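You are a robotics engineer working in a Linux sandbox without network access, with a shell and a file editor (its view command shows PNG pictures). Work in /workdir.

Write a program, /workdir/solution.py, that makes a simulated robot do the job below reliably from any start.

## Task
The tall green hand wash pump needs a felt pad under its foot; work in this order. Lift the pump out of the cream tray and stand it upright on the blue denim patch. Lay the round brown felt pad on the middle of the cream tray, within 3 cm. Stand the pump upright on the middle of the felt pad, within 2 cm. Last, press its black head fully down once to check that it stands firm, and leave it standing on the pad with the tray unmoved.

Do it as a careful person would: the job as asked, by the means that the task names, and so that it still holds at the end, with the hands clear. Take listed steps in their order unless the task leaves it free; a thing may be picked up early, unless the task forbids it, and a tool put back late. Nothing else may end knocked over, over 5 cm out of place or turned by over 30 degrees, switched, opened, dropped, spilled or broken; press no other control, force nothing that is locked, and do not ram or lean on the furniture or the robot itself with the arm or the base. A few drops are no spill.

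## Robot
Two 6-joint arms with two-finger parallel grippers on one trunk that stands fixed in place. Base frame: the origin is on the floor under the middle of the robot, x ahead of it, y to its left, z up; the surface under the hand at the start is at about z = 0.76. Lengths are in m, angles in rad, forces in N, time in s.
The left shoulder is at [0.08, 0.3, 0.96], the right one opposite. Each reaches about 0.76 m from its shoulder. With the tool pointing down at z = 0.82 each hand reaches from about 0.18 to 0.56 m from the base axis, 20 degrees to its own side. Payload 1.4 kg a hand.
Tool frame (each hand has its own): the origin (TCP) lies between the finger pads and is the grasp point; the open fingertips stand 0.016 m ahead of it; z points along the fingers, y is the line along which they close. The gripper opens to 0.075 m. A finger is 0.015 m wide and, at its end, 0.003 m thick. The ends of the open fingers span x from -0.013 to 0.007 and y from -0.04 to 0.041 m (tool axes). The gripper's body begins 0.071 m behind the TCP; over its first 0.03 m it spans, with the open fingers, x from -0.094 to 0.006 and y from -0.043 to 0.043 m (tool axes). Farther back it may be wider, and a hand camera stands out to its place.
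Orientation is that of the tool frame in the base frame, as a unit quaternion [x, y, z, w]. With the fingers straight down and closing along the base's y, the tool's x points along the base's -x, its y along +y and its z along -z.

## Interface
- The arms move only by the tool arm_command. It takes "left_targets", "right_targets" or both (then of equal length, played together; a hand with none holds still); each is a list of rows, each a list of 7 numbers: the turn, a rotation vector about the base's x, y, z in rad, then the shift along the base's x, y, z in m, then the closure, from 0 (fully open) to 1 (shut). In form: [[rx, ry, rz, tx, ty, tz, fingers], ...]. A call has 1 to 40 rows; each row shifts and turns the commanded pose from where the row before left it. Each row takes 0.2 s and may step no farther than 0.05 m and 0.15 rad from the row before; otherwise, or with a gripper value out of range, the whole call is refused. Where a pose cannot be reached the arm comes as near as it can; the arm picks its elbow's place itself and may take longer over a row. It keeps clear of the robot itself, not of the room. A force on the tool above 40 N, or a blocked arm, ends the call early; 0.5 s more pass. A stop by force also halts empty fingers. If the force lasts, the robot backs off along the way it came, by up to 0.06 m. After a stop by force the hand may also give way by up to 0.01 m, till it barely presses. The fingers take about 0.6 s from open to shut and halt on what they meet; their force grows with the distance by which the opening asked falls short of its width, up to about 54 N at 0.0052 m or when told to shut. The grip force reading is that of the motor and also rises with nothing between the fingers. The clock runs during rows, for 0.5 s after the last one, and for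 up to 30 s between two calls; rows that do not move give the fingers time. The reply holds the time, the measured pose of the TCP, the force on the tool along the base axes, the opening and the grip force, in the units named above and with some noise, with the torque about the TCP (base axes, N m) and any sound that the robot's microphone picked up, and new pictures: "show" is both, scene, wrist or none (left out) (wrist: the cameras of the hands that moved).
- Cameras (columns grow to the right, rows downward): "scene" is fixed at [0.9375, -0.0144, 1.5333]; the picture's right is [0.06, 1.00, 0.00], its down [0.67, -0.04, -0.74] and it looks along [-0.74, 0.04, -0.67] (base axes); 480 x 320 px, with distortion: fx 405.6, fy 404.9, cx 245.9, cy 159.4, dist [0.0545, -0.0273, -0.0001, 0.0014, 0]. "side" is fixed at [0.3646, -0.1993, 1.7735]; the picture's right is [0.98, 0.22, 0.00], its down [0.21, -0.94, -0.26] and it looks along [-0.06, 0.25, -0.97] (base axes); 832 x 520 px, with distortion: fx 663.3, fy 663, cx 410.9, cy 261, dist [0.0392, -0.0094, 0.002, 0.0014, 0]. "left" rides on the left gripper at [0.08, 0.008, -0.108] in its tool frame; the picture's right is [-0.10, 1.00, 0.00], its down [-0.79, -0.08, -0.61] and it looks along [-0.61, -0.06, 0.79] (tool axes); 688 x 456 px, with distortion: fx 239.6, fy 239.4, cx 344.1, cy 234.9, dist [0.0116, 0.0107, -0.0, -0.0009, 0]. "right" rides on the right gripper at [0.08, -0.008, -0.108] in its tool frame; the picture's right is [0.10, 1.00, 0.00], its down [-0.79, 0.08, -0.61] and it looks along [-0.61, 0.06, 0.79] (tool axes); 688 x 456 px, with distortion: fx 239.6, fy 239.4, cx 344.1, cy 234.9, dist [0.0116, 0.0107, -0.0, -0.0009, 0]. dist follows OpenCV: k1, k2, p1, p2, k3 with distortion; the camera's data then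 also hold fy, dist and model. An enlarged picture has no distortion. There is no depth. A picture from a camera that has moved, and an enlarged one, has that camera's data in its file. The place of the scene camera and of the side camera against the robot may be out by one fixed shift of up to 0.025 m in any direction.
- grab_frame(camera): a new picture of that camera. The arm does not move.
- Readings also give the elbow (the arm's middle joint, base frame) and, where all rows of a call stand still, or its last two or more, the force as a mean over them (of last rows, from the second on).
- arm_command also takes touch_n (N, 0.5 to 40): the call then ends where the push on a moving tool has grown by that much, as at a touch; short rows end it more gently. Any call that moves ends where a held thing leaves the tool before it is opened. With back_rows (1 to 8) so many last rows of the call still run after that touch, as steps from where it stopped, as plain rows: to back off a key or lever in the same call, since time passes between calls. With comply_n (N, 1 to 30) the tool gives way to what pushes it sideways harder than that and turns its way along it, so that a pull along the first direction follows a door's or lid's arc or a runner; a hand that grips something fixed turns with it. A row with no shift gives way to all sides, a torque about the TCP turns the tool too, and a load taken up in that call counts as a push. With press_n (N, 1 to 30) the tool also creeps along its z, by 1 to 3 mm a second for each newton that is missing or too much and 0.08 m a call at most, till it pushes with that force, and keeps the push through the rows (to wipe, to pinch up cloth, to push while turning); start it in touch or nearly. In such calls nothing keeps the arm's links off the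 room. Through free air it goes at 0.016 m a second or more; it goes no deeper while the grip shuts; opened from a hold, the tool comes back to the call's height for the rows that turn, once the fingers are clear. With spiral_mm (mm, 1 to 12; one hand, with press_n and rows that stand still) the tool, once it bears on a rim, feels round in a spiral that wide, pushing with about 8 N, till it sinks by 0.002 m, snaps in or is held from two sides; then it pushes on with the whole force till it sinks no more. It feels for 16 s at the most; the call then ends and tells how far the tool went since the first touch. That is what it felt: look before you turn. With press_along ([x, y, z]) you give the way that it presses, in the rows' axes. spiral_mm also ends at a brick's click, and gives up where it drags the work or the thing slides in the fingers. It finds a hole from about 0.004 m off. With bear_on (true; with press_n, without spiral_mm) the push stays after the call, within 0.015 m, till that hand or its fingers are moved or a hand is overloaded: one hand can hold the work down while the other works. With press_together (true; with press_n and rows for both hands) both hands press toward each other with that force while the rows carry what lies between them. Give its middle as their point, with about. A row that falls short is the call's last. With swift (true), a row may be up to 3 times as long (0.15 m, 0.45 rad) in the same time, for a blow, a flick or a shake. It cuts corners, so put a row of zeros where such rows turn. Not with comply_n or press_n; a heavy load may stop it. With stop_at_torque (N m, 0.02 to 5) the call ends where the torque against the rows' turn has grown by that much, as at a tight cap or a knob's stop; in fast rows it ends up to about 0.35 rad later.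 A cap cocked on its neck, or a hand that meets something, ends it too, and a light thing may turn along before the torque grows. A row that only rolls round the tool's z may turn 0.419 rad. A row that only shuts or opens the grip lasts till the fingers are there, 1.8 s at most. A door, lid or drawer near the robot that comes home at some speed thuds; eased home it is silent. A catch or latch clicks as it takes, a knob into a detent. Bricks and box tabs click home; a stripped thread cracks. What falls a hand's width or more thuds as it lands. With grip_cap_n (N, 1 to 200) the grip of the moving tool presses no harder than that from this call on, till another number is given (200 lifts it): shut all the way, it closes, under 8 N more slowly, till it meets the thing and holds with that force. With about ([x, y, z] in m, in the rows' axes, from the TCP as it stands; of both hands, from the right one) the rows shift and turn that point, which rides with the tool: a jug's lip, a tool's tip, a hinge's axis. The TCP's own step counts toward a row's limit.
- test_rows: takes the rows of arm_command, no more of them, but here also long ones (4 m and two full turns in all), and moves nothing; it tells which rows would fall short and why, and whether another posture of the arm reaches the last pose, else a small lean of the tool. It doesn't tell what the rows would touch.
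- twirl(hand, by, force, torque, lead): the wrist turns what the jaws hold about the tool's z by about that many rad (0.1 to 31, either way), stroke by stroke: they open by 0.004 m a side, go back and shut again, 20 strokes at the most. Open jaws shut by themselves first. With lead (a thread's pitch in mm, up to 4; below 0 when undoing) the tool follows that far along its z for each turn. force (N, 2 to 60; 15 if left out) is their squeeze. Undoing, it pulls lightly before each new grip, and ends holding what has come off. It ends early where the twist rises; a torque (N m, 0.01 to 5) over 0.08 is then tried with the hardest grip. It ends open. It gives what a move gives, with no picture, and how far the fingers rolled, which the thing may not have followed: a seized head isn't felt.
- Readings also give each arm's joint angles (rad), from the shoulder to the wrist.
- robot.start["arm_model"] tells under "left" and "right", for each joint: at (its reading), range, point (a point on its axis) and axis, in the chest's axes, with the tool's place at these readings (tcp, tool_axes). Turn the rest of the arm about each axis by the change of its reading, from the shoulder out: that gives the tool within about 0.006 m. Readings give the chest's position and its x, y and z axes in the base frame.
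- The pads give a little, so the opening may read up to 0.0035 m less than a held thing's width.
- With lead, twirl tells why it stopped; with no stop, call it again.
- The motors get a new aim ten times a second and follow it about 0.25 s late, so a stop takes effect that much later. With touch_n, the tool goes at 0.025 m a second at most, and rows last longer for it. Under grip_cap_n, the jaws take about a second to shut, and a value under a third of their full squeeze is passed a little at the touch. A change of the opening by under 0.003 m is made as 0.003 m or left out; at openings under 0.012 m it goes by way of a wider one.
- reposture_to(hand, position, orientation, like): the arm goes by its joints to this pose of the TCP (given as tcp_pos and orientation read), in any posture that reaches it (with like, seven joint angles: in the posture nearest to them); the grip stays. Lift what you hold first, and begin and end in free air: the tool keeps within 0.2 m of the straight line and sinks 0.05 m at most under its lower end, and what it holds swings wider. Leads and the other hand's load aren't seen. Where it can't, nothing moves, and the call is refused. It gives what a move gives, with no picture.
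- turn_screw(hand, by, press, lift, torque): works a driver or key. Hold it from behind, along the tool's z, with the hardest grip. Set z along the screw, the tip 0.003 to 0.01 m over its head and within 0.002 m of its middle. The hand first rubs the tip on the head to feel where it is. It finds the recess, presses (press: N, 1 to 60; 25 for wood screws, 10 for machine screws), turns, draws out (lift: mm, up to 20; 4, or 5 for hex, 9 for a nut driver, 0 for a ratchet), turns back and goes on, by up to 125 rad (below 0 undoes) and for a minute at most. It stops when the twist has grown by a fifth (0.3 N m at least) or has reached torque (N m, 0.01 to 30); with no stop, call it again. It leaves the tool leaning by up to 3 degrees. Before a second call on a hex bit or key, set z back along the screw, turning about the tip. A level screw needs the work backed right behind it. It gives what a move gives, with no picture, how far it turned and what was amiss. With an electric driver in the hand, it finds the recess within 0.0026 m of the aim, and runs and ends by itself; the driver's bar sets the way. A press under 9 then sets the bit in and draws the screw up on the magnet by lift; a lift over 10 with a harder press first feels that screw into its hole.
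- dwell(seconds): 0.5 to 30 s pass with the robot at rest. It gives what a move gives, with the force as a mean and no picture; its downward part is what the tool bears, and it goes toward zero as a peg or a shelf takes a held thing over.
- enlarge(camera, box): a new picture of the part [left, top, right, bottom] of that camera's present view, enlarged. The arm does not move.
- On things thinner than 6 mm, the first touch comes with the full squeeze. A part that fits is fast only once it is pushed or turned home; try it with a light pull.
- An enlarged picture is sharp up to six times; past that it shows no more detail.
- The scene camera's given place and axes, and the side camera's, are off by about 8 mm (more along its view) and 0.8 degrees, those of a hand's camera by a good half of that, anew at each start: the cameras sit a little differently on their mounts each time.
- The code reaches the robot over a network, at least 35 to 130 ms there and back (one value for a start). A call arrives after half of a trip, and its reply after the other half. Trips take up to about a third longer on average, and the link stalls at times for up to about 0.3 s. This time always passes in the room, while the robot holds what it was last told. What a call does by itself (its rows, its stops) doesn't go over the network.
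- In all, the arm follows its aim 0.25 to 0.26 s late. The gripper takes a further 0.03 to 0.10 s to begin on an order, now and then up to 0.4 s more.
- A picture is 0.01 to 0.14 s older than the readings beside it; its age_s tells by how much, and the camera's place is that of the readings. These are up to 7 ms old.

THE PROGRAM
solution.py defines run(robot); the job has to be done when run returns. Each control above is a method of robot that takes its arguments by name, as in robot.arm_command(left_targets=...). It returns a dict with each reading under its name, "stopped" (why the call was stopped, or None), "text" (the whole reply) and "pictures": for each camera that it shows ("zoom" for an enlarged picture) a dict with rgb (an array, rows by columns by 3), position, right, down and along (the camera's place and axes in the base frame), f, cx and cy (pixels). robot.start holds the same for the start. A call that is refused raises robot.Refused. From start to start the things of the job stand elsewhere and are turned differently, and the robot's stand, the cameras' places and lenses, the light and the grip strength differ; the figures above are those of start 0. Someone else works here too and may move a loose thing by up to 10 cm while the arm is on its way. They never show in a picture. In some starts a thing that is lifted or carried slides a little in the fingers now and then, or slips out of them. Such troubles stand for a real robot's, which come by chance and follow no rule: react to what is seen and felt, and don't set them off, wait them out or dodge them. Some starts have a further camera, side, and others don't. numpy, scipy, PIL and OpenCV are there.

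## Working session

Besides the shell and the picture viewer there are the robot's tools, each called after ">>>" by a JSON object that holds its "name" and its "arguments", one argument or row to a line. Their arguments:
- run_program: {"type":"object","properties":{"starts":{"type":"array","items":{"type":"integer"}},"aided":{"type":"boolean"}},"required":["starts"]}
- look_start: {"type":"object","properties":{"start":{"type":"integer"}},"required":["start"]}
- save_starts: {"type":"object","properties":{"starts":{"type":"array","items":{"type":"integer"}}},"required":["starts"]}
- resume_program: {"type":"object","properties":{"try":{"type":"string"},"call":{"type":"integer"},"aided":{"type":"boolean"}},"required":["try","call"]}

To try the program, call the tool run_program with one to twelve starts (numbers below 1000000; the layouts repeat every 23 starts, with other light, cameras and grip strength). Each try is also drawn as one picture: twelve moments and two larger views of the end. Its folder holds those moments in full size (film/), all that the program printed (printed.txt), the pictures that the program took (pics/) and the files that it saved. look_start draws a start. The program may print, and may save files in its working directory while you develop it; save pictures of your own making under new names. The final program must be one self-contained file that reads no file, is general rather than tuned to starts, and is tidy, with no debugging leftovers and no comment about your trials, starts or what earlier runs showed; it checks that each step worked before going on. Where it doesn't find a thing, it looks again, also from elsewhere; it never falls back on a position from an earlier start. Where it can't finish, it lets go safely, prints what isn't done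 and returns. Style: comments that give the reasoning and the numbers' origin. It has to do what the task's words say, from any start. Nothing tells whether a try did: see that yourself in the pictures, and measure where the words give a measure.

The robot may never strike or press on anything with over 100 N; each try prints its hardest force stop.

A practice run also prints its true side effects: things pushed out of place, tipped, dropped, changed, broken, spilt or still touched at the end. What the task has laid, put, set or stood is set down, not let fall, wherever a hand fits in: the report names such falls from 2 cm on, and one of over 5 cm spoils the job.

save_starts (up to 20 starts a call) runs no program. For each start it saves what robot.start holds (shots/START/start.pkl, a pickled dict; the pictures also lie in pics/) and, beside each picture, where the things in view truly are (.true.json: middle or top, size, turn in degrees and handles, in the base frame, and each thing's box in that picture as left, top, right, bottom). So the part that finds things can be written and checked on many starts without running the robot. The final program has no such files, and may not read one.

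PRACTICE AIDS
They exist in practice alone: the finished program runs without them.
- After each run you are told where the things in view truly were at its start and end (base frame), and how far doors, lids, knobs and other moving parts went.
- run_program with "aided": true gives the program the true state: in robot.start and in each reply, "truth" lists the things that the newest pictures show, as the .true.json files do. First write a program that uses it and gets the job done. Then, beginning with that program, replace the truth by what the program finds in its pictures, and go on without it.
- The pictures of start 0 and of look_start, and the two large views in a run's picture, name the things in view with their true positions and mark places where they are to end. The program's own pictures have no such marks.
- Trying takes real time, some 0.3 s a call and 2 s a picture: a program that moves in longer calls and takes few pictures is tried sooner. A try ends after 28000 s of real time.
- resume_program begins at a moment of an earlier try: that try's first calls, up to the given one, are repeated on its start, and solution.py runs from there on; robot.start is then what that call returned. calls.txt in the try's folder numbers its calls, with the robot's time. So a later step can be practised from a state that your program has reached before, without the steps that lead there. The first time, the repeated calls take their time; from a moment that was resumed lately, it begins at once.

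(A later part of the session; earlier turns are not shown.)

>>> {"name": "run_program", "arguments": {
  "starts": [0,8,13,17],
  "aided": true
}}

```text
start 0: the program ran to its end; ended at 228 s after 196 calls; force stops 0; side effects: none; picture: runs/011_start0/film.png
truly, at the start (base frame, m): hand wash pump middle [0.435, 0.05, 0.84], turned 90.0 degrees; denim patch middle [0.432, -0.218, 0.763], its own corners [[0.519, -0.27, 0.763], [0.505, -0.153, 0.765], [0.348, -0.168, 0.763], [0.362, -0.285, 0.763]], 100% lying open; felt pad middle [0.432, 0.267, 0.762], turned -151.0 degrees; guest tray middle [0.435, 0.05, 0.777], turned 90.0 degrees; hand wash pump head middle [0.442, 0.05, 0.939], slid to -0.0 (shut 0.0, open 0.013); red wool cake middle [0.406, 0.4, 0.79], turned -90.0 degrees; sewing machine sew key middle [0.586, -0.398, 0.925], slid to -0.0 (shut 0.0, open 0.002); sewing machine foot lifter middle [0.626, -0.353, 0.943], turned to 40.0 degrees (shut 0.0, open 40.0); wool winder crank middle [0.479, 0.56, 0.829], turned to 0.0 degrees (shut 0.0, open 180.0); wool winder spindle middle [0.536, 0.56, 0.873], turned to 0.0 degrees (shut 0.0, open 90.0); white bobbin middle [0.686, -0.22, 0.766], turned 90.0 degrees; blue thread spool middle [0.666, -0.14, 0.781], turned 90.0 degrees; sewing machine middle [0.626, -0.53, 0.899], turned -90.0 degrees; button press ram middle [0.701, 0.129, 0.937], slid to 0.0 (shut 0.0, open 0.076); brass thimble middle [0.626, -0.06, 0.771], turned 90.0 degrees; bare steel bobbin middle [0.736, -0.26, 0.766], turned 90.0 degrees
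truly, at the end (base frame, m): hand wash pump middle [0.434, 0.04, 0.844], turned 90.0 degrees; denim patch middle [0.432, -0.218, 0.763], its own corners [[0.519, -0.27, 0.763], [0.505, -0.153, 0.765], [0.348, -0.168, 0.763], [0.362, -0.285, 0.763]], 100% lying open; felt pad middle [0.433, 0.038, 0.766], turned 179.0 degrees; guest tray middle [0.432, 0.044, 0.777], turned 90.0 degrees; hand wash pump head middle [0.441, 0.041, 0.943], slid to -0.0 (shut 0.0, open 0.013); red wool cake middle [0.406, 0.4, 0.79], turned -90.0 degrees; button press lever middle [0.629, 0.098, 1.082], turned to 0.0 degrees (shut 0.0, open 66.0); brass thimble middle [0.626, -0.06, 0.771], turned 90.0 degrees; blue thread spool middle [0.666, -0.14, 0.781], turned 90.0 degrees; sewing machine foot lifter middle [0.626, -0.353, 0.943], turned to 40.0 degrees (shut 0.0, open 40.0); sewing machine sew key middle [0.586, -0.398, 0.925], slid to -0.0 (shut 0.0, open 0.002); button press ram middle [0.701, 0.129, 0.937], slid to 0.0 (shut 0.0, open 0.076)
truly, parts that move: hand wash pump head slides from 0 (shut) to 13 (open) mm: -0 at the start, -0 to 13 on the way, -0 at the end; sewing machine sew key slides from 0 (shut) to 2 (open) mm: -0 at the start, -0 to -0 on the way, -0 at the end; sewing machine foot lifter turns from 0 (shut) to 40 (open) degrees: 40 at the start, 40 to 40 on the way, 40 at the end; wool winder crank turns from 0 (shut) to 180 (open) degrees: 0 at the start, 0 to 0 on the way, 0 at the end; wool winder spindle turns from 0 (shut) to 90 (open) degrees: 0 at the start, 0 to 0 on the way, 0 at the end; button press ram slides from 0 (shut) to 76 (open) mm: 0 at the start, 0 to 0 on the way, 0 at the end; button press lever turns from 0 (shut) to 66 (open) degrees: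 0 at the start, 0 to 0 on the way, 0 at the end; bobbin winder switch turns from -7 (shut) to 7 (open) degrees: -7 at the start, -7 to -7 on the way, -7 at the end
Setback: the left camera can't see the held pump
calls 196 pics 59 time 228.3

start 8: the program ran to its end; ended at 330 s after 277 calls; force stops 0; side effects: hand wash tipped; hand wash on the floor; spilled 3 ml or g; picture: runs/011_start8/film.png
truly, at the start (base frame, m): hand wash pump middle [0.485, 0.1, 0.84], turned 90.0 degrees; denim patch middle [0.482, -0.168, 0.763], its own corners [[0.569, -0.22, 0.763], [0.555, -0.103, 0.765], [0.398, -0.118, 0.763], [0.412, -0.235, 0.763]], 100% lying open; felt pad middle [0.441, 0.301, 0.762], turned 150.0 degrees; guest tray middle [0.485, 0.1, 0.777], turned 90.0 degrees; hand wash pump head middle [0.492, 0.1, 0.939], slid to -0.0 (shut 0.0, open 0.013); red wool cake middle [0.456, 0.45, 0.79], turned -90.0 degrees; sewing machine needle bar middle [0.664, -0.348, 0.88], slid to 0.0003 (shut 0.0, open 0.015); sewing machine foot lifter middle [0.676, -0.303, 0.943], turned to 40.0 degrees (shut 0.0, open 40.0); sewing machine presser foot middle [0.678, -0.348, 0.852], slid to 0.016 (shut 0.0, open 0.016); wool winder crank middle [0.529, 0.61, 0.829], turned to 0.0 degrees (shut 0.0, open 180.0); sewing machine middle [0.676, -0.48, 0.899], turned -90.0 degrees; wool winder spindle middle [0.586, 0.61, 0.873], turned to 0.0 degrees (shut 0.0, open 90.0); button press lever middle [0.679, 0.148, 1.082], turned to 0.0 degrees (shut 0.0, open 66.0); button press ram middle [0.751, 0.179, 0.937], slid to 0.0 (shut 0.0, open 0.076); white thread spool middle [0.676, -0.49, 1.049], turned 90.0 degrees; white bobbin middle [0.736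, -0.17, 0.766], turned 90.0 degrees
truly, at the end (base frame, m): hand wash pump middle [0.532, -0.02, 0.023], turned -94.0 degrees; denim patch middle [0.482, -0.168, 0.763], its own corners [[0.569, -0.22, 0.763], [0.555, -0.103, 0.765], [0.398, -0.118, 0.763], [0.412, -0.235, 0.763]], 100% lying open; felt pad middle [0.491, 0.107, 0.766], turned 133.0 degrees; guest tray middle [0.492, 0.106, 0.777], turned 91.0 degrees; hand wash pump head middle [0.433, -0.02, 0.02], slid to -0.0 (shut 0.0, open 0.013); red wool cake middle [0.456, 0.45, 0.79], turned -90.0 degrees; button press lever middle [0.679, 0.148, 1.082], turned to 0.0 degrees (shut 0.0, open 66.0); brass thimble middle [0.676, -0.01, 0.771], turned 90.0 degrees; blue thread spool middle [0.716, -0.09, 0.781], turned 90.0 degrees; sewing machine foot lifter middle [0.676, -0.303, 0.943], turned to 40.0 degrees (shut 0.0, open 40.0); button press ram middle [0.751, 0.179, 0.937], slid to 0.0 (shut 0.0, open 0.076)
truly, parts that move: hand wash pump head slides from 0 (shut) to 13 (open) mm: -0 at the start, -0 to -0 on the way, -0 at the end; sewing machine needle bar slides from 0 (shut) to 15 (open) mm: 0.3 at the start, 0.3 to 0.3 on the way, 0.3 at the end; sewing machine foot lifter turns from 0 (shut) to 40 (open) degrees: 40 at the start, 40 to 40 on the way, 40 at the end; sewing machine presser foot slides from 0 (shut) to 16 (open) mm: 16 at the start, 16 to 16 on the way, 16 at the end; wool winder crank turns from 0 (shut) to 180 (open) degrees: 0 at the start, 0 to 0 on the way, 0 at the end; wool winder spindle turns from 0 (shut) to 90 (open) degrees: 0 at the start, 0 to 0 on the way, 0 at the end; button press lever turns from 0 (shut) to 66 (open) degrees: 0 at the start, 0 to 0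 on the way, 0 at the end; button press ram slides from 0 (shut) to 76 (open) mm: 0 at the start, 0 to 0 on the way, 0 at the end
Setback: the left camera can't see the held pump
Setback: the right arm was stopped: stopped in row 8 (right hand): the held thing left the tool; the commanded pose is now the measured one
Setback: the right arm was stopped: stopped in row 8 (right hand): the held thing left the tool; the commanded pose is now the measured one
Setback: the left camera can't see the held pump
Setback: the pump isn't standing upright on the pad
Not done: pump_to_pad
calls 277 pics 70 time 329.7

start 13: the program ran to its end; ended at 144 s after 114 calls; force stops 0; side effects: hand wash is still touched; picture: runs/011_start13/film.png
truly, at the start (base frame, m): hand wash pump middle [0.435, 0.0, 0.84], turned 90.0 degrees; denim patch middle [0.432, -0.268, 0.763], its own corners [[0.519, -0.32, 0.763], [0.505, -0.203, 0.765], [0.348, -0.218, 0.763], [0.362, -0.335, 0.763]], 100% lying open; felt pad middle [0.36, 0.152, 0.762], turned 84.0 degrees; guest tray middle [0.435, 0.0, 0.777], turned 90.0 degrees; hand wash pump head middle [0.442, 0.0, 0.939], slid to -0.0 (shut 0.0, open 0.013); red wool cake middle [0.406, 0.35, 0.79], turned -90.0 degrees; wool winder crank middle [0.479, 0.51, 0.829], turned to 0.0 degrees (shut 0.0, open 180.0); sewing machine sew key middle [0.586, -0.448, 0.925], slid to -0.0 (shut 0.0, open 0.002); wool winder spindle middle [0.536, 0.51, 0.873], turned to 0.0 degrees (shut 0.0, open 90.0); sewing machine foot lifter middle [0.626, -0.403, 0.943], turned to 40.0 degrees (shut 0.0, open 40.0); sewing machine needle bar middle [0.614, -0.448, 0.88], slid to 0.0003 (shut 0.0, open 0.015); sewing machine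 presser foot middle [0.628, -0.448, 0.852], slid to 0.016 (shut 0.0, open 0.016); blue thread spool middle [0.666, -0.19, 0.781], turned 90.0 degrees; white bobbin middle [0.686, -0.27, 0.766], turned 90.0 degrees; brass thimble middle [0.626, -0.11, 0.771], turned 90.0 degrees; bare steel bobbin middle [0.736, -0.31, 0.766], turned 90.0 degrees
truly, at the end (base frame, m): hand wash pump middle [0.426, -0.271, 0.842], turned 55.0 degrees; denim patch middle [0.432, -0.268, 0.763], its own corners [[0.519, -0.32, 0.763], [0.505, -0.203, 0.765], [0.348, -0.218, 0.763], [0.362, -0.335, 0.763]], 100% lying open; felt pad middle [0.423, -0.006, 0.766], turned 121.0 degrees; guest tray middle [0.43, -0.007, 0.777], turned 90.0 degrees; hand wash pump head middle [0.432, -0.276, 0.942], slid to -0.0 (shut 0.0, open 0.013); sewing machine sew key middle [0.586, -0.448, 0.925], slid to -0.0 (shut 0.0, open 0.002); sewing machine foot lifter middle [0.626, -0.403, 0.943], turned to 40.0 degrees (shut 0.0, open 40.0); sewing machine needle bar middle [0.614, -0.448, 0.88], slid to 0.0003 (shut 0.0, open 0.015); sewing machine presser foot middle [0.628, -0.448, 0.852], slid to 0.016 (shut 0.0, open 0.016); blue thread spool middle [0.666, -0.19, 0.781], turned 90.0 degrees; brass thimble middle [0.626, -0.11, 0.771], turned 90.0 degrees; white bobbin middle [0.686, -0.27, 0.766], turned 90.0 degrees; red wool cake middle [0.406, 0.35, 0.79], turned -90.0 degrees; bare steel bobbin middle [0.736, -0.31, 0.766], turned 90.0 degrees; button press lever middle [0.629, 0.048, 1.082], turned to 0.0 degrees (shut 0.0, open 66.0); bobbin winder switch middle [0.798, -0.21, 0.78], turned to -7.0 degrees (shut -7.0, open 7.0)
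truly, parts that move: hand wash pump head slides from 0 (shut) to 13 (open) mm: -0 at the start, -0 to -0 on the way, -0 at the end; wool winder crank turns from 0 (shut) to 180 (open) degrees: 0 at the start, 0 to 0 on the way, 0 at the end; sewing machine sew key slides from 0 (shut) to 2 (open) mm: -0 at the start, -0 to -0 on the way, -0 at the end; wool winder spindle turns from 0 (shut) to 90 (open) degrees: 0 at the start, 0 to 0 on the way, 0 at the end; sewing machine foot lifter turns from 0 (shut) to 40 (open) degrees: 40 at the start, 40 to 40 on the way, 40 at the end; sewing machine needle bar slides from 0 (shut) to 15 (open) mm: 0.3 at the start, 0.3 to 0.3 on the way, 0.3 at the end; sewing machine presser foot slides from 0 (shut) to 16 (open) mm: 16 at the start, 16 to 16 on the way, 16 at the end; button press lever turns from 0 (shut) to 66 (open) degrees: 0 at the start, 0 to 0 on the way, 0 at the end
Setback: the left camera can't see the held pump
 the held pump")
<run_path>.Setback: the left camera can't see the held pump

During handling of the above exception, another exception occurred:

Traceback (most recent call last):
  File "solution.py", line 1052, in run
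    try: _run(r)
         ~~~~^^^
  File "solution.py", line 955, in run
    if not job.attempt(step, 1 if step == job.press else ATTEMPTS):
           ~~~~~~~~~~~^^^^^^^^^^^^^^^^^^^^^^^^^^^^^^^^^^^^^^^^^^^^
  File "solution.py", line 948, in attempt
    self.free_hands()
    ~~~~~~~~~~~~~~~^^
  File "solution.py", line 1039, in g
    return f(*a, **k)
  File "solution.py", line 926, in free_hands
    self.set_down(self.pump.pos)
    ~~~~~~~~~~~~~^^^^^^^^^^^^^^^
  File "solution.py", line 1039, in g
    return f(*a, **k)
  File "solution.py", line 735, in set_down
    raise Setback("the pump met nothing to stand on")
<run_path>.Setback: the pump met nothing to stand on

calls 114 pics 32 time 143.8

start 17: the program ran to its end; ended at 309 s after 263 calls; force stops 0; side effects: hand wash tipped; picture: runs/011_start17/film.png
truly, at the start (base frame, m): hand wash pump middle [0.435, 0.05, 0.84], turned 90.0 degrees; denim patch middle [0.432, -0.218, 0.763], its own corners [[0.519, -0.27, 0.763], [0.505, -0.153, 0.765], [0.348, -0.168, 0.763], [0.362, -0.285, 0.763]], 100% lying open; felt pad middle [0.381, 0.285, 0.762], turned 72.0 degrees; guest tray middle [0.435, 0.05, 0.777], turned 90.0 degrees; hand wash pump head middle [0.442, 0.05, 0.939], slid to -0.0 (shut 0.0, open 0.013); red wool cake middle [0.406, 0.4, 0.79], turned -90.0 degrees; sewing machine sew key middle [0.586, -0.398, 0.925], slid to -0.0 (shut 0.0, open 0.002); sewing machine foot lifter middle [0.626, -0.353, 0.943], turned to 40.0 degrees (shut 0.0, open 40.0); sewing machine presser foot middle [0.628, -0.398, 0.852], slid to 0.016 (shut 0.0, open 0.016); wool winder crank middle [0.479, 0.56, 0.829], turned to 0.0 degrees (shut 0.0, open 180.0); wool winder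 spindle middle [0.536, 0.56, 0.873], turned to 0.0 degrees (shut 0.0, open 90.0); white bobbin middle [0.686, -0.22, 0.766], turned 90.0 degrees; blue thread spool middle [0.666, -0.14, 0.781], turned 90.0 degrees; sewing machine middle [0.626, -0.53, 0.899], turned -90.0 degrees; brass thimble middle [0.626, -0.06, 0.771], turned 90.0 degrees; button press ram middle [0.701, 0.129, 0.937], slid to 0.0 (shut 0.0, open 0.076)
truly, at the end (base frame, m): hand wash pump middle [0.551, 0.156, 0.804], turned 155.0 degrees; denim patch middle [0.432, -0.218, 0.763], its own corners [[0.519, -0.27, 0.763], [0.505, -0.153, 0.765], [0.348, -0.168, 0.763], [0.362, -0.285, 0.763]], 100% lying open; felt pad middle [0.432, 0.043, 0.766], turned 34.0 degrees; guest tray middle [0.432, 0.042, 0.777], turned 90.0 degrees; hand wash pump head middle [0.645, 0.167, 0.774], slid to 0.0001 (shut 0.0, open 0.013); button press lever middle [0.629, 0.098, 1.082], turned to 0.0 degrees (shut 0.0, open 66.0); brass thimble middle [0.626, -0.06, 0.771], turned 90.0 degrees; red wool cake middle [0.406, 0.4, 0.79], turned -90.0 degrees; button press ram middle [0.701, 0.129, 0.937], slid to 0.0 (shut 0.0, open 0.076); blue thread spool middle [0.666, -0.14, 0.781], turned 90.0 degrees; white bobbin middle [0.686, -0.22, 0.766], turned 90.0 degrees
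truly, parts that move: hand wash pump head slides from 0 (shut) to 13 (open) mm: -0 at the start, -0 to 0.1 on the way, 0.1 at the end; sewing machine sew key slides from 0 (shut) to 2 (open) mm: -0 at the start, -0 to -0 on the way, -0 at the end; sewing machine foot lifter turns from 0 (shut) to 40 (open) degrees: 40 at the start, 40 to 40 on the way, 40 at the end; sewing machine presser foot slides from 0 (shut) to 16 (open) mm: 16 at the start, 16 to 16 on the way, 16 at the end; wool winder crank turns from 0 (shut) to 180 (open) degrees: 0 at the start, 0 to 0 on the way, 0 at the end; wool winder spindle turns from 0 (shut) to 90 (open) degrees: 0 at the start, 0 to 0 on the way, 0 at the end; button press ram slides from 0 (shut) to 76 (open) mm: 0 at the start, 0 to 0 on the way, 0 at the end; button press lever turns from 0 (shut) to 66 (open) degrees: 0 at the start, 0 to 0 on the way, 0 at the end
Setback: the left camera can't see the held pump
Setback: the pump isn't on the middle of the pad
Setback: the pump isn't standing upright on the pad
Setback: can't see the pump
Setback: can't see the pump
Not done: pump_to_pad
calls 263 pics 73 time 308.9
```

```bash
cd /workdir; ls; ls runs; ls runs/011_start0; wc -l src/*.py dev/hook.py
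```

```text
build.sh
dev
pics
runs
shots
solution.py
src
start0
003_start0
004_start0
004_start1
004_start13
004_start17
004_start22
004_start8
005_start0
006_start0
006_start8
007_start0
008_start0
009_start0
010_start0
011_start0
011_start13
011_start17
011_start8
calls.txt
film
film.png
log.pkl
pics
printed.txt
solution.py
trace.txt
v000l.jpg
v000r.jpg
v003l.jpg
v005l.jpg
v008r.jpg
v009r.jpg
v013r.jpg
v015r.jpg
v017r.jpg
v020r.jpg
v022r.jpg
v024r.jpg
v026l.jpg
v043r.jpg
v045l.jpg
v049l.jpg
v051l.jpg
v060l.jpg
v071l.jpg
v072r.jpg
v074r.jpg
v076r.jpg
v078r.jpg
v081r.jpg
v083r.jpg
v086r.jpg
v088l.jpg
v090r.jpg
v092r.jpg
v094l.jpg
v097r.jpg
v099r.jpg
v124r.jpg
v126r.jpg
v128r.jpg
v130r.jpg
v133r.jpg
v135r.jpg
v137r.jpg
v139l.jpg
v141r.jpg
v143r.jpg
v145l.jpg
v152l.jpg
v157l.jpg
v160r.jpg
v161l.jpg
v164l.jpg
v166l.jpg
v171l.jpg
v173l.jpg
v175l.jpg
v177l.jpg
v179l.jpg
v181l.jpg
v183l.jpg
v185l.jpg
v187l.jpg
v196r.jpg
   98 src/a_core.py
  139 src/b_arm.py
  336 src/c_vision.py
  378 src/d_job.py
   99 dev/hook.py
 1050 total
```

```bash
cd /workdir; cat src/a_core.py src/b_arm.py
```

```text
import copy

import cv2
import numpy as np
from scipy.linalg import block_diag
from scipy.spatial.transform import Rotation

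UP = np.array([0.0, 0.0, 1.0])
TABLE = 0.76
WORK_AREA = np.array([0.29, -0.42]), np.array([0.70, 0.48])     # the part of the table that the hands reach
OVERHEAD = TABLE + 0.225     # a TCP this high has fingers and camera above the standing pump


class Setback(Exception):
    """A step has gone wrong; with the hands free again it can be tried anew."""


# Colour cues: weights on log(R, G, B), only ever compared across an edge, which
# cancels exposure and colour cast.  Then the step that counts as a full edge
# (about half of what the thing shows against wood) and how much the edge counts.
GREEN = np.array([-1.0, 1.5, -0.5, 0.15, 1.0])
PALE = np.array([-1.0, 0.0, 1.0, 0.10, 1.0])
CREAM = np.array([-0.4, 0.0, 1.0, 0.10, 1.0])
BRIGHT = np.array([0.33, 0.33, 0.33, 0.12, 1.0])
DARK = np.array([-0.33, -0.33, -0.33, 0.25, 1.0])
FAINT = np.array([1, 1, 1, 1, 0.3])     # factor for an edge that doesn't show from everywhere


def unit(v):
    return v / (np.linalg.norm(v, axis=-1, keepdims=True) + 1e-12)


def turn(rotvec):
    return cv2.Rodrigues(np.asarray(rotvec, float))[0]


def turn_between(start, end):
    return Rotation.from_matrix(end @ start.T).as_rotvec()


def heading(angle):
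    """Level unit vector(s) at this angle from the base's x."""
    return np.stack([np.cos(angle), np.sin(angle), np.zeros_like(angle)], -1)


def tool_axes(yaw, lean):
    """Fingers down, then leant toward the heading yaw; the jaws stay level."""
    return turn([0, 0, yaw]) @ turn([0, np.pi - lean, 0])


class Chain:
    """An arm's kinematics, from the model that the robot gives at the start."""

    JOINTS = [0, 1, 3, 4, 5, 6]     # of the seven readings, the third never moves

    def __init__(self, start, side):
        model, chest = start["arm_model"][side], np.array(start["chest position"])
        self.at = np.array(model["at"])[self.JOINTS]
        self.points = np.array(model["point"])[self.JOINTS] + chest
        self.axes = unit(np.array(model["axis"])[self.JOINTS])
        self.limits = np.array(model["range"])[self.JOINTS]
        self.tcp = np.array(model["tcp"]) + chest
        self.tool = Rotation.from_matrix(np.array(model["tool_axes"]).T).as_matrix()

    def forward(self, joints):
        """TCP, tool axes and the Jacobian (shift rows, then turn rows)."""
        frame, origin, axes, points = np.eye(3), np.zeros(3), [], []
        for axis, point, angle in zip(self.axes, self.points, joints - self.at):
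            axes.append(frame @ axis)
            points.append(frame @ point + origin)
            frame = frame @ turn(axis * angle)
            origin = points[-1] - frame @ point
        tcp = frame @ self.tcp + origin
        jacobian = np.vstack([np.cross(axes, tcp - np.array(points)).T, np.array(axes).T])
        return tcp, frame @ self.tool, jacobian

    def inverse(self, pos, axes, joints):
        """Joint angles near the given ones that reach the pose."""
        for _ in range(40):
            tcp, tool, jacobian = self.forward(joints)
            miss = np.r_[pos - tcp, turn_between(tool, axes)]
            if np.abs(miss).max() < 1e-6:
                break
            step = np.linalg.solve(jacobian.T @ jacobian + 1e-5 * np.eye(6), jacobian.T @ miss)
            joints = joints + step * min(1.0, 0.3 / np.abs(step).max())
        return joints

    def spare(self, joints):
        """How far (rad) the arm is from its nearest joint limit or an end of the elbow's use."""
        straight, folded = 0.6, 2.9     # past these the arm is at full stretch or meets itself
        return min((joints - self.limits[:, 0]).min(), (self.limits[:, 1] - joints).min(),
                   joints[2] - straight, folded - joints[2])

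    def shifted(self, joints, pos, axes, change):
        """Where a pose reached at these joint angles goes when they change."""
        pos0, axes0, _ = self.forward(joints)
        pos1, axes1, _ = self.forward(joints + change)
        return pos + pos1 - pos0, axes1 @ axes0.T @ axes
class Arm:
    """One arm: what it reads, how that differs from the truth, and how to place it exactly."""

    WIDEST = 0.075
    # Motor torque (N m) per radian that a joint lags its command, from the force and joint readings.
    STIFFNESS = np.array([80, 80, 80, 10, 10, 10])
    # Friction holds each joint at least this far (rad) behind its command.
    PLAY = np.array([0.003, 0.007, 0.007, 0.006, 0.004, 0.004])
    # The tool truly lies 2 to 6 degrees from its reading, mostly owing to the wrist joints.
    UNCALIBRATED = np.diag(np.radians([1, 1, 1, 3, 3, 3]) ** 2)

    def __init__(self, robot, side):
        self.robot, self.side, self.chain = robot, side, Chain(robot.start, side)
        self.closure = 0.0
        self.load = 0.0                     # upward force (N) that the tool is told to exert
        self.play = np.zeros(6)             # +1 or -1: the way each joint last moved
        self.mount_error = np.zeros(3)      # true less given place of the camera, in the tool's axes
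        self.take_readings(robot.start)
        self.offset = np.zeros(6)           # true less read joint angles
        self.doubt, self.calibrated_at = self.UNCALIBRATED, self.joints

    def take_readings(self, reply):
        self.joints = np.array(reply[self.side + "_joint angles"])[Chain.JOINTS]
        self.read = (np.array(reply[self.side + "_tcp_pos"]),
                     Rotation.from_quat(reply[self.side + "_orientation"]).as_matrix())
        self.width = reply[self.side + "_width"]

    @property
    def pose(self):
        return self.chain.shifted(self.joints, *self.read, self.offset)

    @property
    def pos(self):
        return self.pose[0]

    def doubt_at(self, joints):
        """Covariance of the offsets; they drift by about half a degree per radian of travel."""
        travel = min(np.abs(joints - self.calibrated_at).max(), 1.0)
        return self.doubt + np.eye(6) * (0.001 ** 2 + (0.01 * travel) ** 2)

    def adopt(self, view):
        self.offset, self.doubt, self.calibrated_at = view.offset, view.doubt, view.joints

    def view(self):
        return View(self, self.robot.grab_frame(camera=self.side)["pictures"][self.side])

    def bearing(self, point):
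        """Heading from the shoulder to a point: along it the arm reaches farthest."""
        x, y, _ = point - self.chain.points[0]
        return np.arctan2(y, x)

    def spare(self, pos, axes):
        """Room (rad) that the joints have left at a pose; negative if it is out of reach."""
        joints = self.chain.inverse(pos, axes, self.joints + self.offset)
        reached = np.linalg.norm(self.chain.forward(joints)[0] - pos) < 0.001
        return self.chain.spare(joints - self.offset) if reached else -1.0

    def send(self, steps, **options):
        """Play rows; False if they fell short of a pose that is out of reach."""
        rows = [[*map(float, step), float(self.closure)] for step in steps]
        reply = self.robot.arm_command(**{self.side + "_targets": rows}, **options)
        self.take_readings(reply)
        if reply["stopped"]:
            self.load = 0.0     # a stop sets the command back to where the tool is
            raise Setback(f"the {self.side} arm was stopped: {reply['stopped']}")
        return not any("out of reach" in key for key in reply)

    def open_to(self, width):
        self.closure = 1 - width / self.WIDEST
        self.send(np.zeros((2, 6)))

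    def shut(self, force):
        self.closure = 1.0
        self.send(np.zeros((4, 6)), grip_cap_n=force)

    def lead(self, joints):
        """How far (rad) the command has to be ahead of these joint angles to hold them."""
        return self.chain.forward(joints)[2][2] * self.load / self.STIFFNESS + self.PLAY * self.play

    def hardest_push(self):
        """The most (N) that it can push down here: with the tool 0.4 rad off its command it counts as blocked."""
        jacobian = self.chain.forward(self.joints)[2]
        return 0.36 / np.linalg.norm(jacobian[3:] @ (jacobian[2] / self.STIFFNESS))

    def move(self, pos, axes, pace=0.035, load=None):
        """One straight, eased move to a true pose, at most pace metres a row.

        Rows shift the command, not the tool, so whatever else the command
        leads by is kept, and repeating a move removes what error is left.
        """
        true = self.joints + self.offset
        (now, now_axes), (model, model_axes, _) = self.pose, self.chain.forward(true)
        change = self.chain.inverse(pos + model - now, axes @ now_axes.T @ model_axes, true) - true
        start, start_axes = self.chain.shifted(self.joints, *self.read, self.lead(self.joints))
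        # A joint that reverses must first cross its play.
        arriving = np.linalg.lstsq(self.chain.forward(true + change)[2],
                                   np.r_[pos - now, turn_between(now_axes, axes)], rcond=None)[0]
        self.play = np.where(np.abs(change) > 0.0015, np.sign(arriving), self.play)
        self.load = self.load if load is None else load
        end, end_axes = self.chain.shifted(self.joints, *self.read, change + self.lead(self.joints + change))
        swing, shift = turn_between(start_axes, end_axes), end - start
        count = min(38, 1 + int(1.5 * max(np.linalg.norm(shift), np.linalg.norm(swing) / 3.5) / pace))
        time = np.linspace(0, 1, count + 1)
        shares = np.r_[np.diff(time * time * (3 - 2 * time)), 0]
        return self.send(np.outer(shares, np.r_[swing, shift]))

    def go(self, pos, axes, within=0.008, pace=0.035, load=None):
        """Move to a true pose and correct until the tool is within this distance of it."""
        for _ in range(6):
            in_reach = self.move(pos, axes, pace, load)
            now, now_axes = self.pose
            if not in_reach or (np.linalg.norm(pos - now) < within
                                and np.linalg.norm(turn_between(now_axes, axes)) < 0.01 + 3 * within):
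                break

    def travel(self, pos, axes, within=0.008):
        """Go up, across and down, so as to pass over the standing pump."""
        now, now_axes = self.pose
        if np.linalg.norm((pos - now)[:2]) > 0.04:
            if now[2] < OVERHEAD - 0.02:
                self.move(np.r_[now[:2], OVERHEAD], now_axes)
            if pos[2] < OVERHEAD - 0.02:
                self.move(np.r_[pos[:2], OVERHEAD], axes)
        self.go(pos, axes, within)

    def touch_down(self, pos, axes, below=0.015):
        """Sink onto whatever is at pos, or up to this far below it; False if nothing is there.

        The force reading is mostly friction at these loads, but the arm is a
        soft spring: two steps of 2 mm that it refuses are a push of about 1 N.
        Nothing is corrected sideways near the touch, as that would drag the tray.
        """
        step, refused = 0.002, 0
        self.move(pos + 3 * step * UP, axes, 0.01)
        while refused < 2 and self.pos[2] > pos[2] - below:
            before, axes = self.pose
            self.move(before - step * UP, axes)
            refused = refused + 1 if before[2] - self.pos[2] < step / 2 else 0
        return refused == 2
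```

```bash
cd /workdir; cat src/c_vision.py
```

```text
class View:
    """A hand camera's picture, with the camera placed as well as is known."""

    def __init__(self, arm, picture):
        self.arm, self.joints, self.read, self.width = arm, arm.joints, arm.read, arm.width
        self.rgb = cv2.GaussianBlur(np.asarray(picture["rgb"], np.float32), (0, 0), 0.7) + 12
        self.log = np.log(self.rgb)
        self.focal = np.array([picture["f"], picture.get("fy", picture["f"])])
        self.centre = np.array([picture["cx"], picture["cy"]])
        self.dist = np.array(picture.get("dist", np.zeros(5)), float)
        camera = Rotation.from_matrix(np.c_[picture["right"], picture["down"], picture["along"]])
        pos, axes = self.read
        self.mount = (np.array(picture["position"]) - pos) @ axes, axes.T @ camera.as_matrix()
        self.place(arm.offset)
        self.free = np.ones(self.rgb.shape[:2], np.float32)
        for part in Fingers.cover(self.width):
            corners = self.project(self.tcp + part @ self.tool.T)
            cv2.fillConvexPoly(self.free, cv2.convexHull(corners.clip(-9e3, 9e3).astype(np.int32)), 0)

    def place(self, offset):
        self.offset = offset
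        self.tcp, self.tool = self.arm.chain.shifted(self.joints, *self.read, offset)
        self.eye = self.tcp + self.tool @ (self.mount[0] + self.arm.mount_error)
        self.axes = self.tool @ self.mount[1]

    def project(self, points):
        seen = (points - self.eye) @ self.axes
        x, y = np.moveaxis(seen[..., :2] / np.maximum(seen[..., 2:], 1e-3), -1, 0)
        k1, k2, p1, p2, k3 = self.dist
        r2 = np.minimum(x * x + y * y, 4)       # 4 is past the picture's corners
        gain = 1 + r2 * (k1 + r2 * (k2 + r2 * k3))
        return self.centre + self.focal * np.stack(
            [x * gain + 2 * p1 * x * y + p2 * (r2 + 2 * x * x),
             y * gain + 2 * p2 * x * y + p1 * (r2 + 2 * y * y)], -1)

    @staticmethod
    def sample(image, pixels):
        """Bilinear values at any array of pixels; zero outside the picture."""
        flat = pixels.reshape(-1, 2).astype(np.float32)
        grid = np.resize(flat, (len(flat) // 1024 + 1, 1024, 2))    # remap wants a 2-D grid
        values = cv2.remap(image, grid, None, cv2.INTER_LINEAR)
        return values.reshape(-1, *image.shape[2:])[:len(flat)].reshape(pixels.shape[:-1] + image.shape[2:])

    def shows(self, pixels):
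        """Whether pixels are in the picture and not behind the camera's own gripper."""
        return self.sample(self.free, pixels) > 0.999

    def hue(self, points):
        """log(G/R) and log(B/G) at points in the room, less the table's; zero where they are hidden.

        Most of the table is bare wood, so its median takes out the colour cast.
        """
        table, pixels = self.project(table_grid(*WORK_AREA, 0.01) + TABLE * UP), self.project(points)
        wood = np.median(np.diff(self.sample(self.log, table))[self.shows(table)], 0)
        return (np.diff(self.sample(self.log, pixels)) - wood) * self.shows(pixels)[..., None]

    def denim_at(self, points):
        # Against wood, denim has at least 0.36 more blue to green, and the cream tray at most 0.23.
        return self.hue(points)[..., 1] > 0.3

    def edges(self, pixels, normals, cues, reach):
        """Look along outward normals for where the cue drops: offsets (px) and weights."""
        steps = np.arange(-reach - 3, reach + 3.1, 0.5)
        line = pixels[:, None] + steps[:, None] * normals[:, None]
        beside = normals[:, None, ::-1] * [-1.5, 1.5]
        colour = sum(self.sample(self.rgb, line + k * beside) for k in (-1, 0, 1)) / 3 + 1e-3
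        # Blur mixes pixel values, so the drop is taken on those, not on their
        # logarithm, which would shift the edge toward its darker side.
        inside = np.roll(colour, 5, 1)
        drop = ((np.roll(colour, 2, 1) - np.roll(colour, -2, 1)) / inside * cues[:, None, :3]).sum(2)
        step = (np.log(inside / np.roll(colour, -5, 1)) * cues[:, None, :3]).sum(2) / cues[:, 3:4]
        peak = (drop >= np.roll(drop, 1, 1)) & (drop > np.roll(drop, -1, 1)) & (np.abs(steps) <= reach)
        strength = np.minimum(step, 2 * drop / cues[:, 3:4]).clip(0, 3) * peak
        best = (strength * np.exp(-(steps / reach) ** 2)).argmax(1).clip(1, len(steps) - 2)
        row = np.arange(len(best))
        before, top, after = (drop[row, best + k] for k in (-1, 0, 1))
        offsets = steps[best] + 0.25 * (before - after) / np.minimum(before - 2 * top + after, -1e-9)
        return offsets.clip(-reach, reach), ((strength[row, best] - 0.3) / 0.7).clip(0, 1)


class Thing:
    """A rigid thing of known shape.  pos is the middle of its underside."""

    RESTING = (0.05, 0.05, 0.0005, 0.002, 0.002, 0.2)   # slack (m, rad) of a thing on a level top
    LOOSE = (0.02, 0.02, 0.02, 0.2, 0.2, 0.2)           # and of one in the air

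    def __init__(self, pos, axes=np.eye(3), slack=RESTING):
        self.pos, self.axes, self.slack = np.array(pos, float), axes, np.array(slack)
        self.support = 0.0      # share of the visible outline that lay on edges at the last fit
        self.points = 0         # and how many outline points that is

    @property
    def seen(self):
        return self.support >= self.ENOUGH[0] and self.points >= self.ENOUGH[1]

    def pieces(self, eye):
        """Curves of the outline as (points, outward directions, cue), all in the thing's axes."""
        raise NotImplementedError

    def outline(self, view):
        """Outline points in the room, their pixels, outward normals there and cues."""
        pieces = self.pieces((view.eye - self.pos) @ self.axes)
        points, along, outward = (np.vstack(part) @ self.axes.T for part in zip(*(
            (curve, unit(np.gradient(curve, axis=0)), np.broadcast_to(out, curve.shape))
            for curve, out, _ in pieces)))
        points += self.pos
        pixels = view.project(points)
        normals = unit(view.project(points + 1e-4 * along) - pixels)[:, ::-1] * [-1, 1]
        normals *= np.sign(((view.project(points + 1e-4 * outward) - pixels) * normals).sum(1))[:, None]
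        return points, pixels, normals, np.vstack([np.tile(cue, (len(curve), 1)) for curve, _, cue in pieces])

    def visible(self, view, pixels):
        return view.shows(pixels)


class Fingers(Thing):
    """The camera's own fingers, in the tool's axes."""

    # Corners (x, distance outside the gripping face, z) of the two edges that the camera sees.
    BACK = np.array([[0.006, 0.0036, 0.0133], [0.006, 0.0078, -0.0103], [0.006, 0.0227, -0.0457]])
    FACE = np.array([[-0.0042, 0.0, 0.0153], [-0.0134, 0.0, 0.0056], [-0.0522, 0.0, -0.0507]])

    def __init__(self, view):
        super().__init__(view.tcp, view.tool, (0.004, 0.004, 0.004, 0.007, 0.007, 0.007))
        self.width = view.width

    def pieces(self, eye):
        return [((np.linspace(a, b, 12)[1:-1] + [0, self.width / 2, 0]) * [1, side, 1], [0, side * out, 0], DARK)
                for side in (1, -1) for edge, out in ((self.BACK, 1), (self.FACE, -1))
                for a, b in zip(edge, edge[1:])]

    def visible(self, view, pixels):
        return np.ones(len(pixels), bool)

    @classmethod
    def skin(cls, width):
        """Points along the fingers' edges and round the camera: what could touch a neighbour."""
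        finger = np.vstack([np.linspace(a, b, 6) for edge in (cls.BACK, cls.FACE) for a, b in zip(edge, edge[1:])])
        finger += [0, width / 2, 0]
        camera = [[x, y, z] for x in (0.06, 0.1) for y in (-0.025, 0.025) for z in (-0.09, -0.125)]
        return np.vstack([finger, finger * [1, -1, 1], camera])

    @classmethod
    def cover(cls, width):
        """Point sets whose hulls hide the room: each finger with a 2 mm margin, and the body."""
        finger = np.vstack([cls.BACK + [0, 0.002, 0.005], cls.FACE - [0, 0.002, 0],
                            [[0.006, -0.002, 0.018], [0.006, 0.029, -0.055], [-0.07, -0.002, -0.075]]])
        finger += [0, width / 2, 0]
        body = [[0.006, y, z] for z in (-0.058, -0.14) for y in (-0.05, 0.05)]
        return finger, finger * [1, -1, 1], np.array(body)


class Pump(Thing):
    """Green bottle with a cone at the top, then black collar, stem and head."""

    RADIUS, SHOULDER, NECK_RADIUS, NECK, TOP = 0.0235, 0.1275, 0.0135, 0.139, 0.182
    BLUR = 0.004        # its colour ends one pixel, or this many rad, inside its outline
    MARGIN, ENOUGH = 0.008, (0.68, 25)

    def pieces(self, eye):
        toward, distance = np.arctan2(eye[1], eye[0]), np.hypot(eye[0], eye[1])
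        slope = (self.NECK_RADIUS - self.RADIUS) / (self.NECK - self.SHOULDER)
        body, pieces = self.RADIUS - self.BLUR * distance, []
        for low, high, widening, count in ((0.002, self.SHOULDER, 0, 26), (self.SHOULDER, self.NECK, slope, 6)):
            height = np.linspace(low, high, count)[1:-1, None]
            radius = body + widening * (height - self.SHOULDER)
            # Sight lines graze a cone this far round from the side facing the eye.
            graze = (body + widening * (eye[2] - self.SHOULDER)) / distance
            if abs(graze) < 0.9:
                for out in heading(toward + np.arccos(graze) * np.array([1, -1])):
                    pieces.append((radius * out + height * UP, out, GREEN))
        near = heading(toward + np.linspace(-1.1, 1.1, 12))
        pieces.append((body * near, -UP, GREEN))
        pieces.append((self.NECK_RADIUS * near[2:-2] + self.NECK * UP, UP, BRIGHT))
        return pieces


class Tray(Thing):
    """Open box with rounded corners; its long sides run along its own y."""

    HALF, CORNER, RIM, WALL, FLOOR = np.array([0.0704, 0.12]), 0.016, 0.034, 0.003, 0.004
    MARGIN, ENOUGH = 0.004, (0.65, 30)

    def pieces(self, eye):
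        pieces = []
        for k, out in enumerate(heading(np.arange(4) * np.pi / 2)):
            depth, length = self.HALF[k % 2], self.HALF[1 - k % 2] - self.CORNER
            side = depth * out + np.linspace(-length, length, 20)[:, None] * np.cross(UP, out)
            rim = side + self.RIM * UP
            # The whole tray is paler than wood, and its rim brighter than the wall that shows below it.
            if eye @ out > depth + 0.01:
                pieces += [(rim, out, CREAM), (side + self.FLOOR * UP, out, PALE * FAINT)]
            else:
                pieces += [(rim, out, PALE), (rim - self.WALL * (out + UP / 2), -out, BRIGHT * FAINT)]
        return pieces

    def inside(self, points):
        """How far points are within the walls, seen from above; negative outside."""
        beyond = np.abs((points - self.pos) @ self.axes)[..., :2] - self.HALF
        return -np.linalg.norm(np.maximum(beyond, 0), axis=-1) - np.minimum(beyond.max(-1), 0)

    def visible(self, view, pixels):
        # Where the outline is green or nearly black, the pump or the other hand is in front.
        shown = view.shows(pixels)
        if not shown.any():
            return shown
        colour = view.sample(view.log, pixels)
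        colour = colour - np.median(colour[shown], 0)
        return shown & (colour @ GREEN[:3] < 0.18) & (colour @ DARK[:3] < 0.9)


class Pad(Thing):
    """Flat brown disc."""

    RADIUS, HEIGHT = 0.014, 0.004
    MARGIN, ENOUGH = 0.004, (0.85, 22)

    def pieces(self, eye):
        # The outline is the lower edge on the near side and the upper edge on the far side.
        near = heading(np.arctan2(eye[1], eye[0]) + np.linspace(-1.45, 1.45, 16))
        return [(self.RADIUS * near, near, DARK), (self.HEIGHT * UP - self.RADIUS * near, -near, DARK)]


def fit(view, things, calibrate=False, reaches=(10, 7, 5, 3, 2, 2)):
    """Move the things' outlines onto the picture's edges, within their slack.

    With calibrate, the arm's joint offsets move too: things known to rest
    level on the table tell the camera's true tilt and height.
    """
    arm, origins = view.arm, [(thing.pos, thing.axes) for thing in things]
    base = arm.offset if calibrate else view.offset
    prior = block_diag(np.linalg.inv(arm.doubt_at(view.joints)) if calibrate else 1e12 * np.eye(6),
                       *(np.diag(thing.slack ** -2.0) for thing in things))
    change, found = np.zeros(len(prior)), [None] * len(things)
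    change[:6] = view.offset - base
    for reach in reaches:
        for search in (True, False, False):
            jacobian = arm.chain.forward(view.joints + view.offset)[2]
            normal, pull = prior.copy(), -prior @ change
            for i, thing in enumerate(things):
                points, pixels, normals, cues = thing.outline(view)
                if search or len(points) != len(found[i][0]):
                    offsets, weights = view.edges(pixels, normals, cues, reach)
                    edges = pixels + offsets[:, None] * normals
                    shown = thing.visible(view, pixels) * cues[:, 4]
                    found[i] = edges, weights * shown * thing.visible(view, edges), shown
                edges, weights, shown = found[i]
                miss = ((edges - pixels) * normals).sum(1)
                slope = np.stack([((view.project(points + 1e-4 * e) - pixels) * normals).sum(1)
                                  for e in np.eye(3)], 1) / 1e-4
                rows = np.zeros((len(points), len(prior)))
                rows[:, :6] = -np.c_[slope, np.cross(points - view.tcp, slope)] @ jacobian
                rows[:, 6 * i + 6:6 * i + 12] = np.c_[slope, np.cross(points - thing.pos, slope)]
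                # Cauchy weights drop edges that belong to something else.
                trust = weights / (1 + (miss / (0.3 * reach)) ** 2)
                normal += rows.T @ (rows * trust[:, None])
                pull += rows.T @ (trust * miss)
                thing.points = shown[(weights > 0) & (np.abs(miss) < 1.2)].sum()
                thing.support = thing.points / max(shown.sum(), 1)
            change += np.linalg.solve(normal, pull)
            view.place(base + change[:6])
            for thing, (pos, axes), moved in zip(things, origins, change[6:].reshape(-1, 6)):
                thing.pos, thing.axes = pos + moved[:3], turn(moved[3:]) @ axes
    view.doubt = np.linalg.inv(normal)[:6, :6]


def table_grid(low, high, step):
    xs, ys = (np.arange(a, b + 1e-6, step) for a, b in zip(low, high))
    return np.stack(np.meshgrid(xs, ys, [0.0], indexing="ij"), -1)[:, :, 0]


def search(view, thing, low, high, count=4):
    """The few places between the corners low and high where the thing's outline shows best."""
    shifts = table_grid([-0.018] * 2, [0.018] * 2, 0.004).reshape(-1, 3)
    probe, scored = copy.copy(thing), []
    for tile in table_grid(np.add(low, 0.02), np.add(high, 0.019), 0.04).reshape(-1, 3):
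        probe.pos = tile + thing.pos[2] * UP
        points, pixels, normals, cues = (part[::2] for part in probe.outline(view))
        if view.shows(pixels).mean() < 0.3:
            continue
        pixels = view.project(points + shifts[:, None])
        margin = thing.MARGIN * view.focal[0] / np.linalg.norm(probe.pos - view.eye) * normals
        inside, outside = pixels - margin, pixels + margin
        step = ((view.sample(view.log, inside) - view.sample(view.log, outside)) * cues[:, :3]).sum(2)
        score = (step / cues[:, 3] / 2).clip(-1, 1) * view.shows(inside) * view.shows(outside)
        score = score @ cues[:, 4] / cues[:, 4].sum()
        scored.append((score.max(), probe.pos + shifts[score > score.max() - 0.02].mean(0)))
    places = []
    for score, pos in sorted(scored, key=lambda item: -item[0]):
        if score > 0.2 and all(np.linalg.norm(pos - other) > 0.01 for other in places):
            places.append(pos)
    return places[:count]


def locate(view, thing, low, high, known=(), calibrate=True):
    """The thing where it fits the picture best, together with those known in it; None if nowhere."""
    offset, best = view.offset, None
    for pos in [thing.pos] + search(view, thing, low, high):
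        view.place(offset)
        trial = [copy.copy(other) for other in (*known, thing)]
        trial[-1].pos = pos
        fit(view, trial, calibrate)
        score = sum(other.points for other in trial)
        if all(other.seen for other in trial) and (best is None or score > best[0]):
            best = score, trial, view.offset, view.doubt
    if best is None:
        view.place(offset)
        return False
    _, trial, offset, view.doubt = best
    view.place(offset)
    for original, fitted in zip((*known, thing), trial):
        vars(original).update(vars(fitted))
    return True


def find_denim(view):
    """Middle of the patch's upper face; None if it doesn't show."""
    step, thickness = 0.003, 0.004
    grid = table_grid(*WORK_AREA, step) + (TABLE + thickness) * UP
    mask = cv2.morphologyEx(view.denim_at(grid).astype(np.uint8), cv2.MORPH_OPEN, np.ones((3, 3), np.uint8))
    best = None
    for outline in cv2.findContours(mask, cv2.RETR_EXTERNAL, cv2.CHAIN_APPROX_NONE)[0]:
        # The enclosing rectangle bridges what the pump or a hand hides.
        (column, row), sides, _ = cv2.minAreaRect(outline)
        short, long = np.sort(sides) * step
        area = cv2.contourArea(outline)
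        if 0.07 < short < 0.17 and 0.10 < long < 0.22 and (best is None or area > best[0]):
            best = area, grid[0, 0] + [row * step, column * step, 0]


def clutter(view, around, radius):
    """Points near a place on the table where something other than wood shows."""
    grid = table_grid(around[:2] - radius, around[:2] + radius, 0.006) + TABLE * UP
    odd = np.abs(view.hue(grid)).max(-1) > 0.45     # grain and shadow change the wood's hue by up to 0.25
    return grid[cv2.morphologyEx(odd.astype(np.uint8), cv2.MORPH_OPEN, np.ones((3, 3), np.uint8)) > 0]
```

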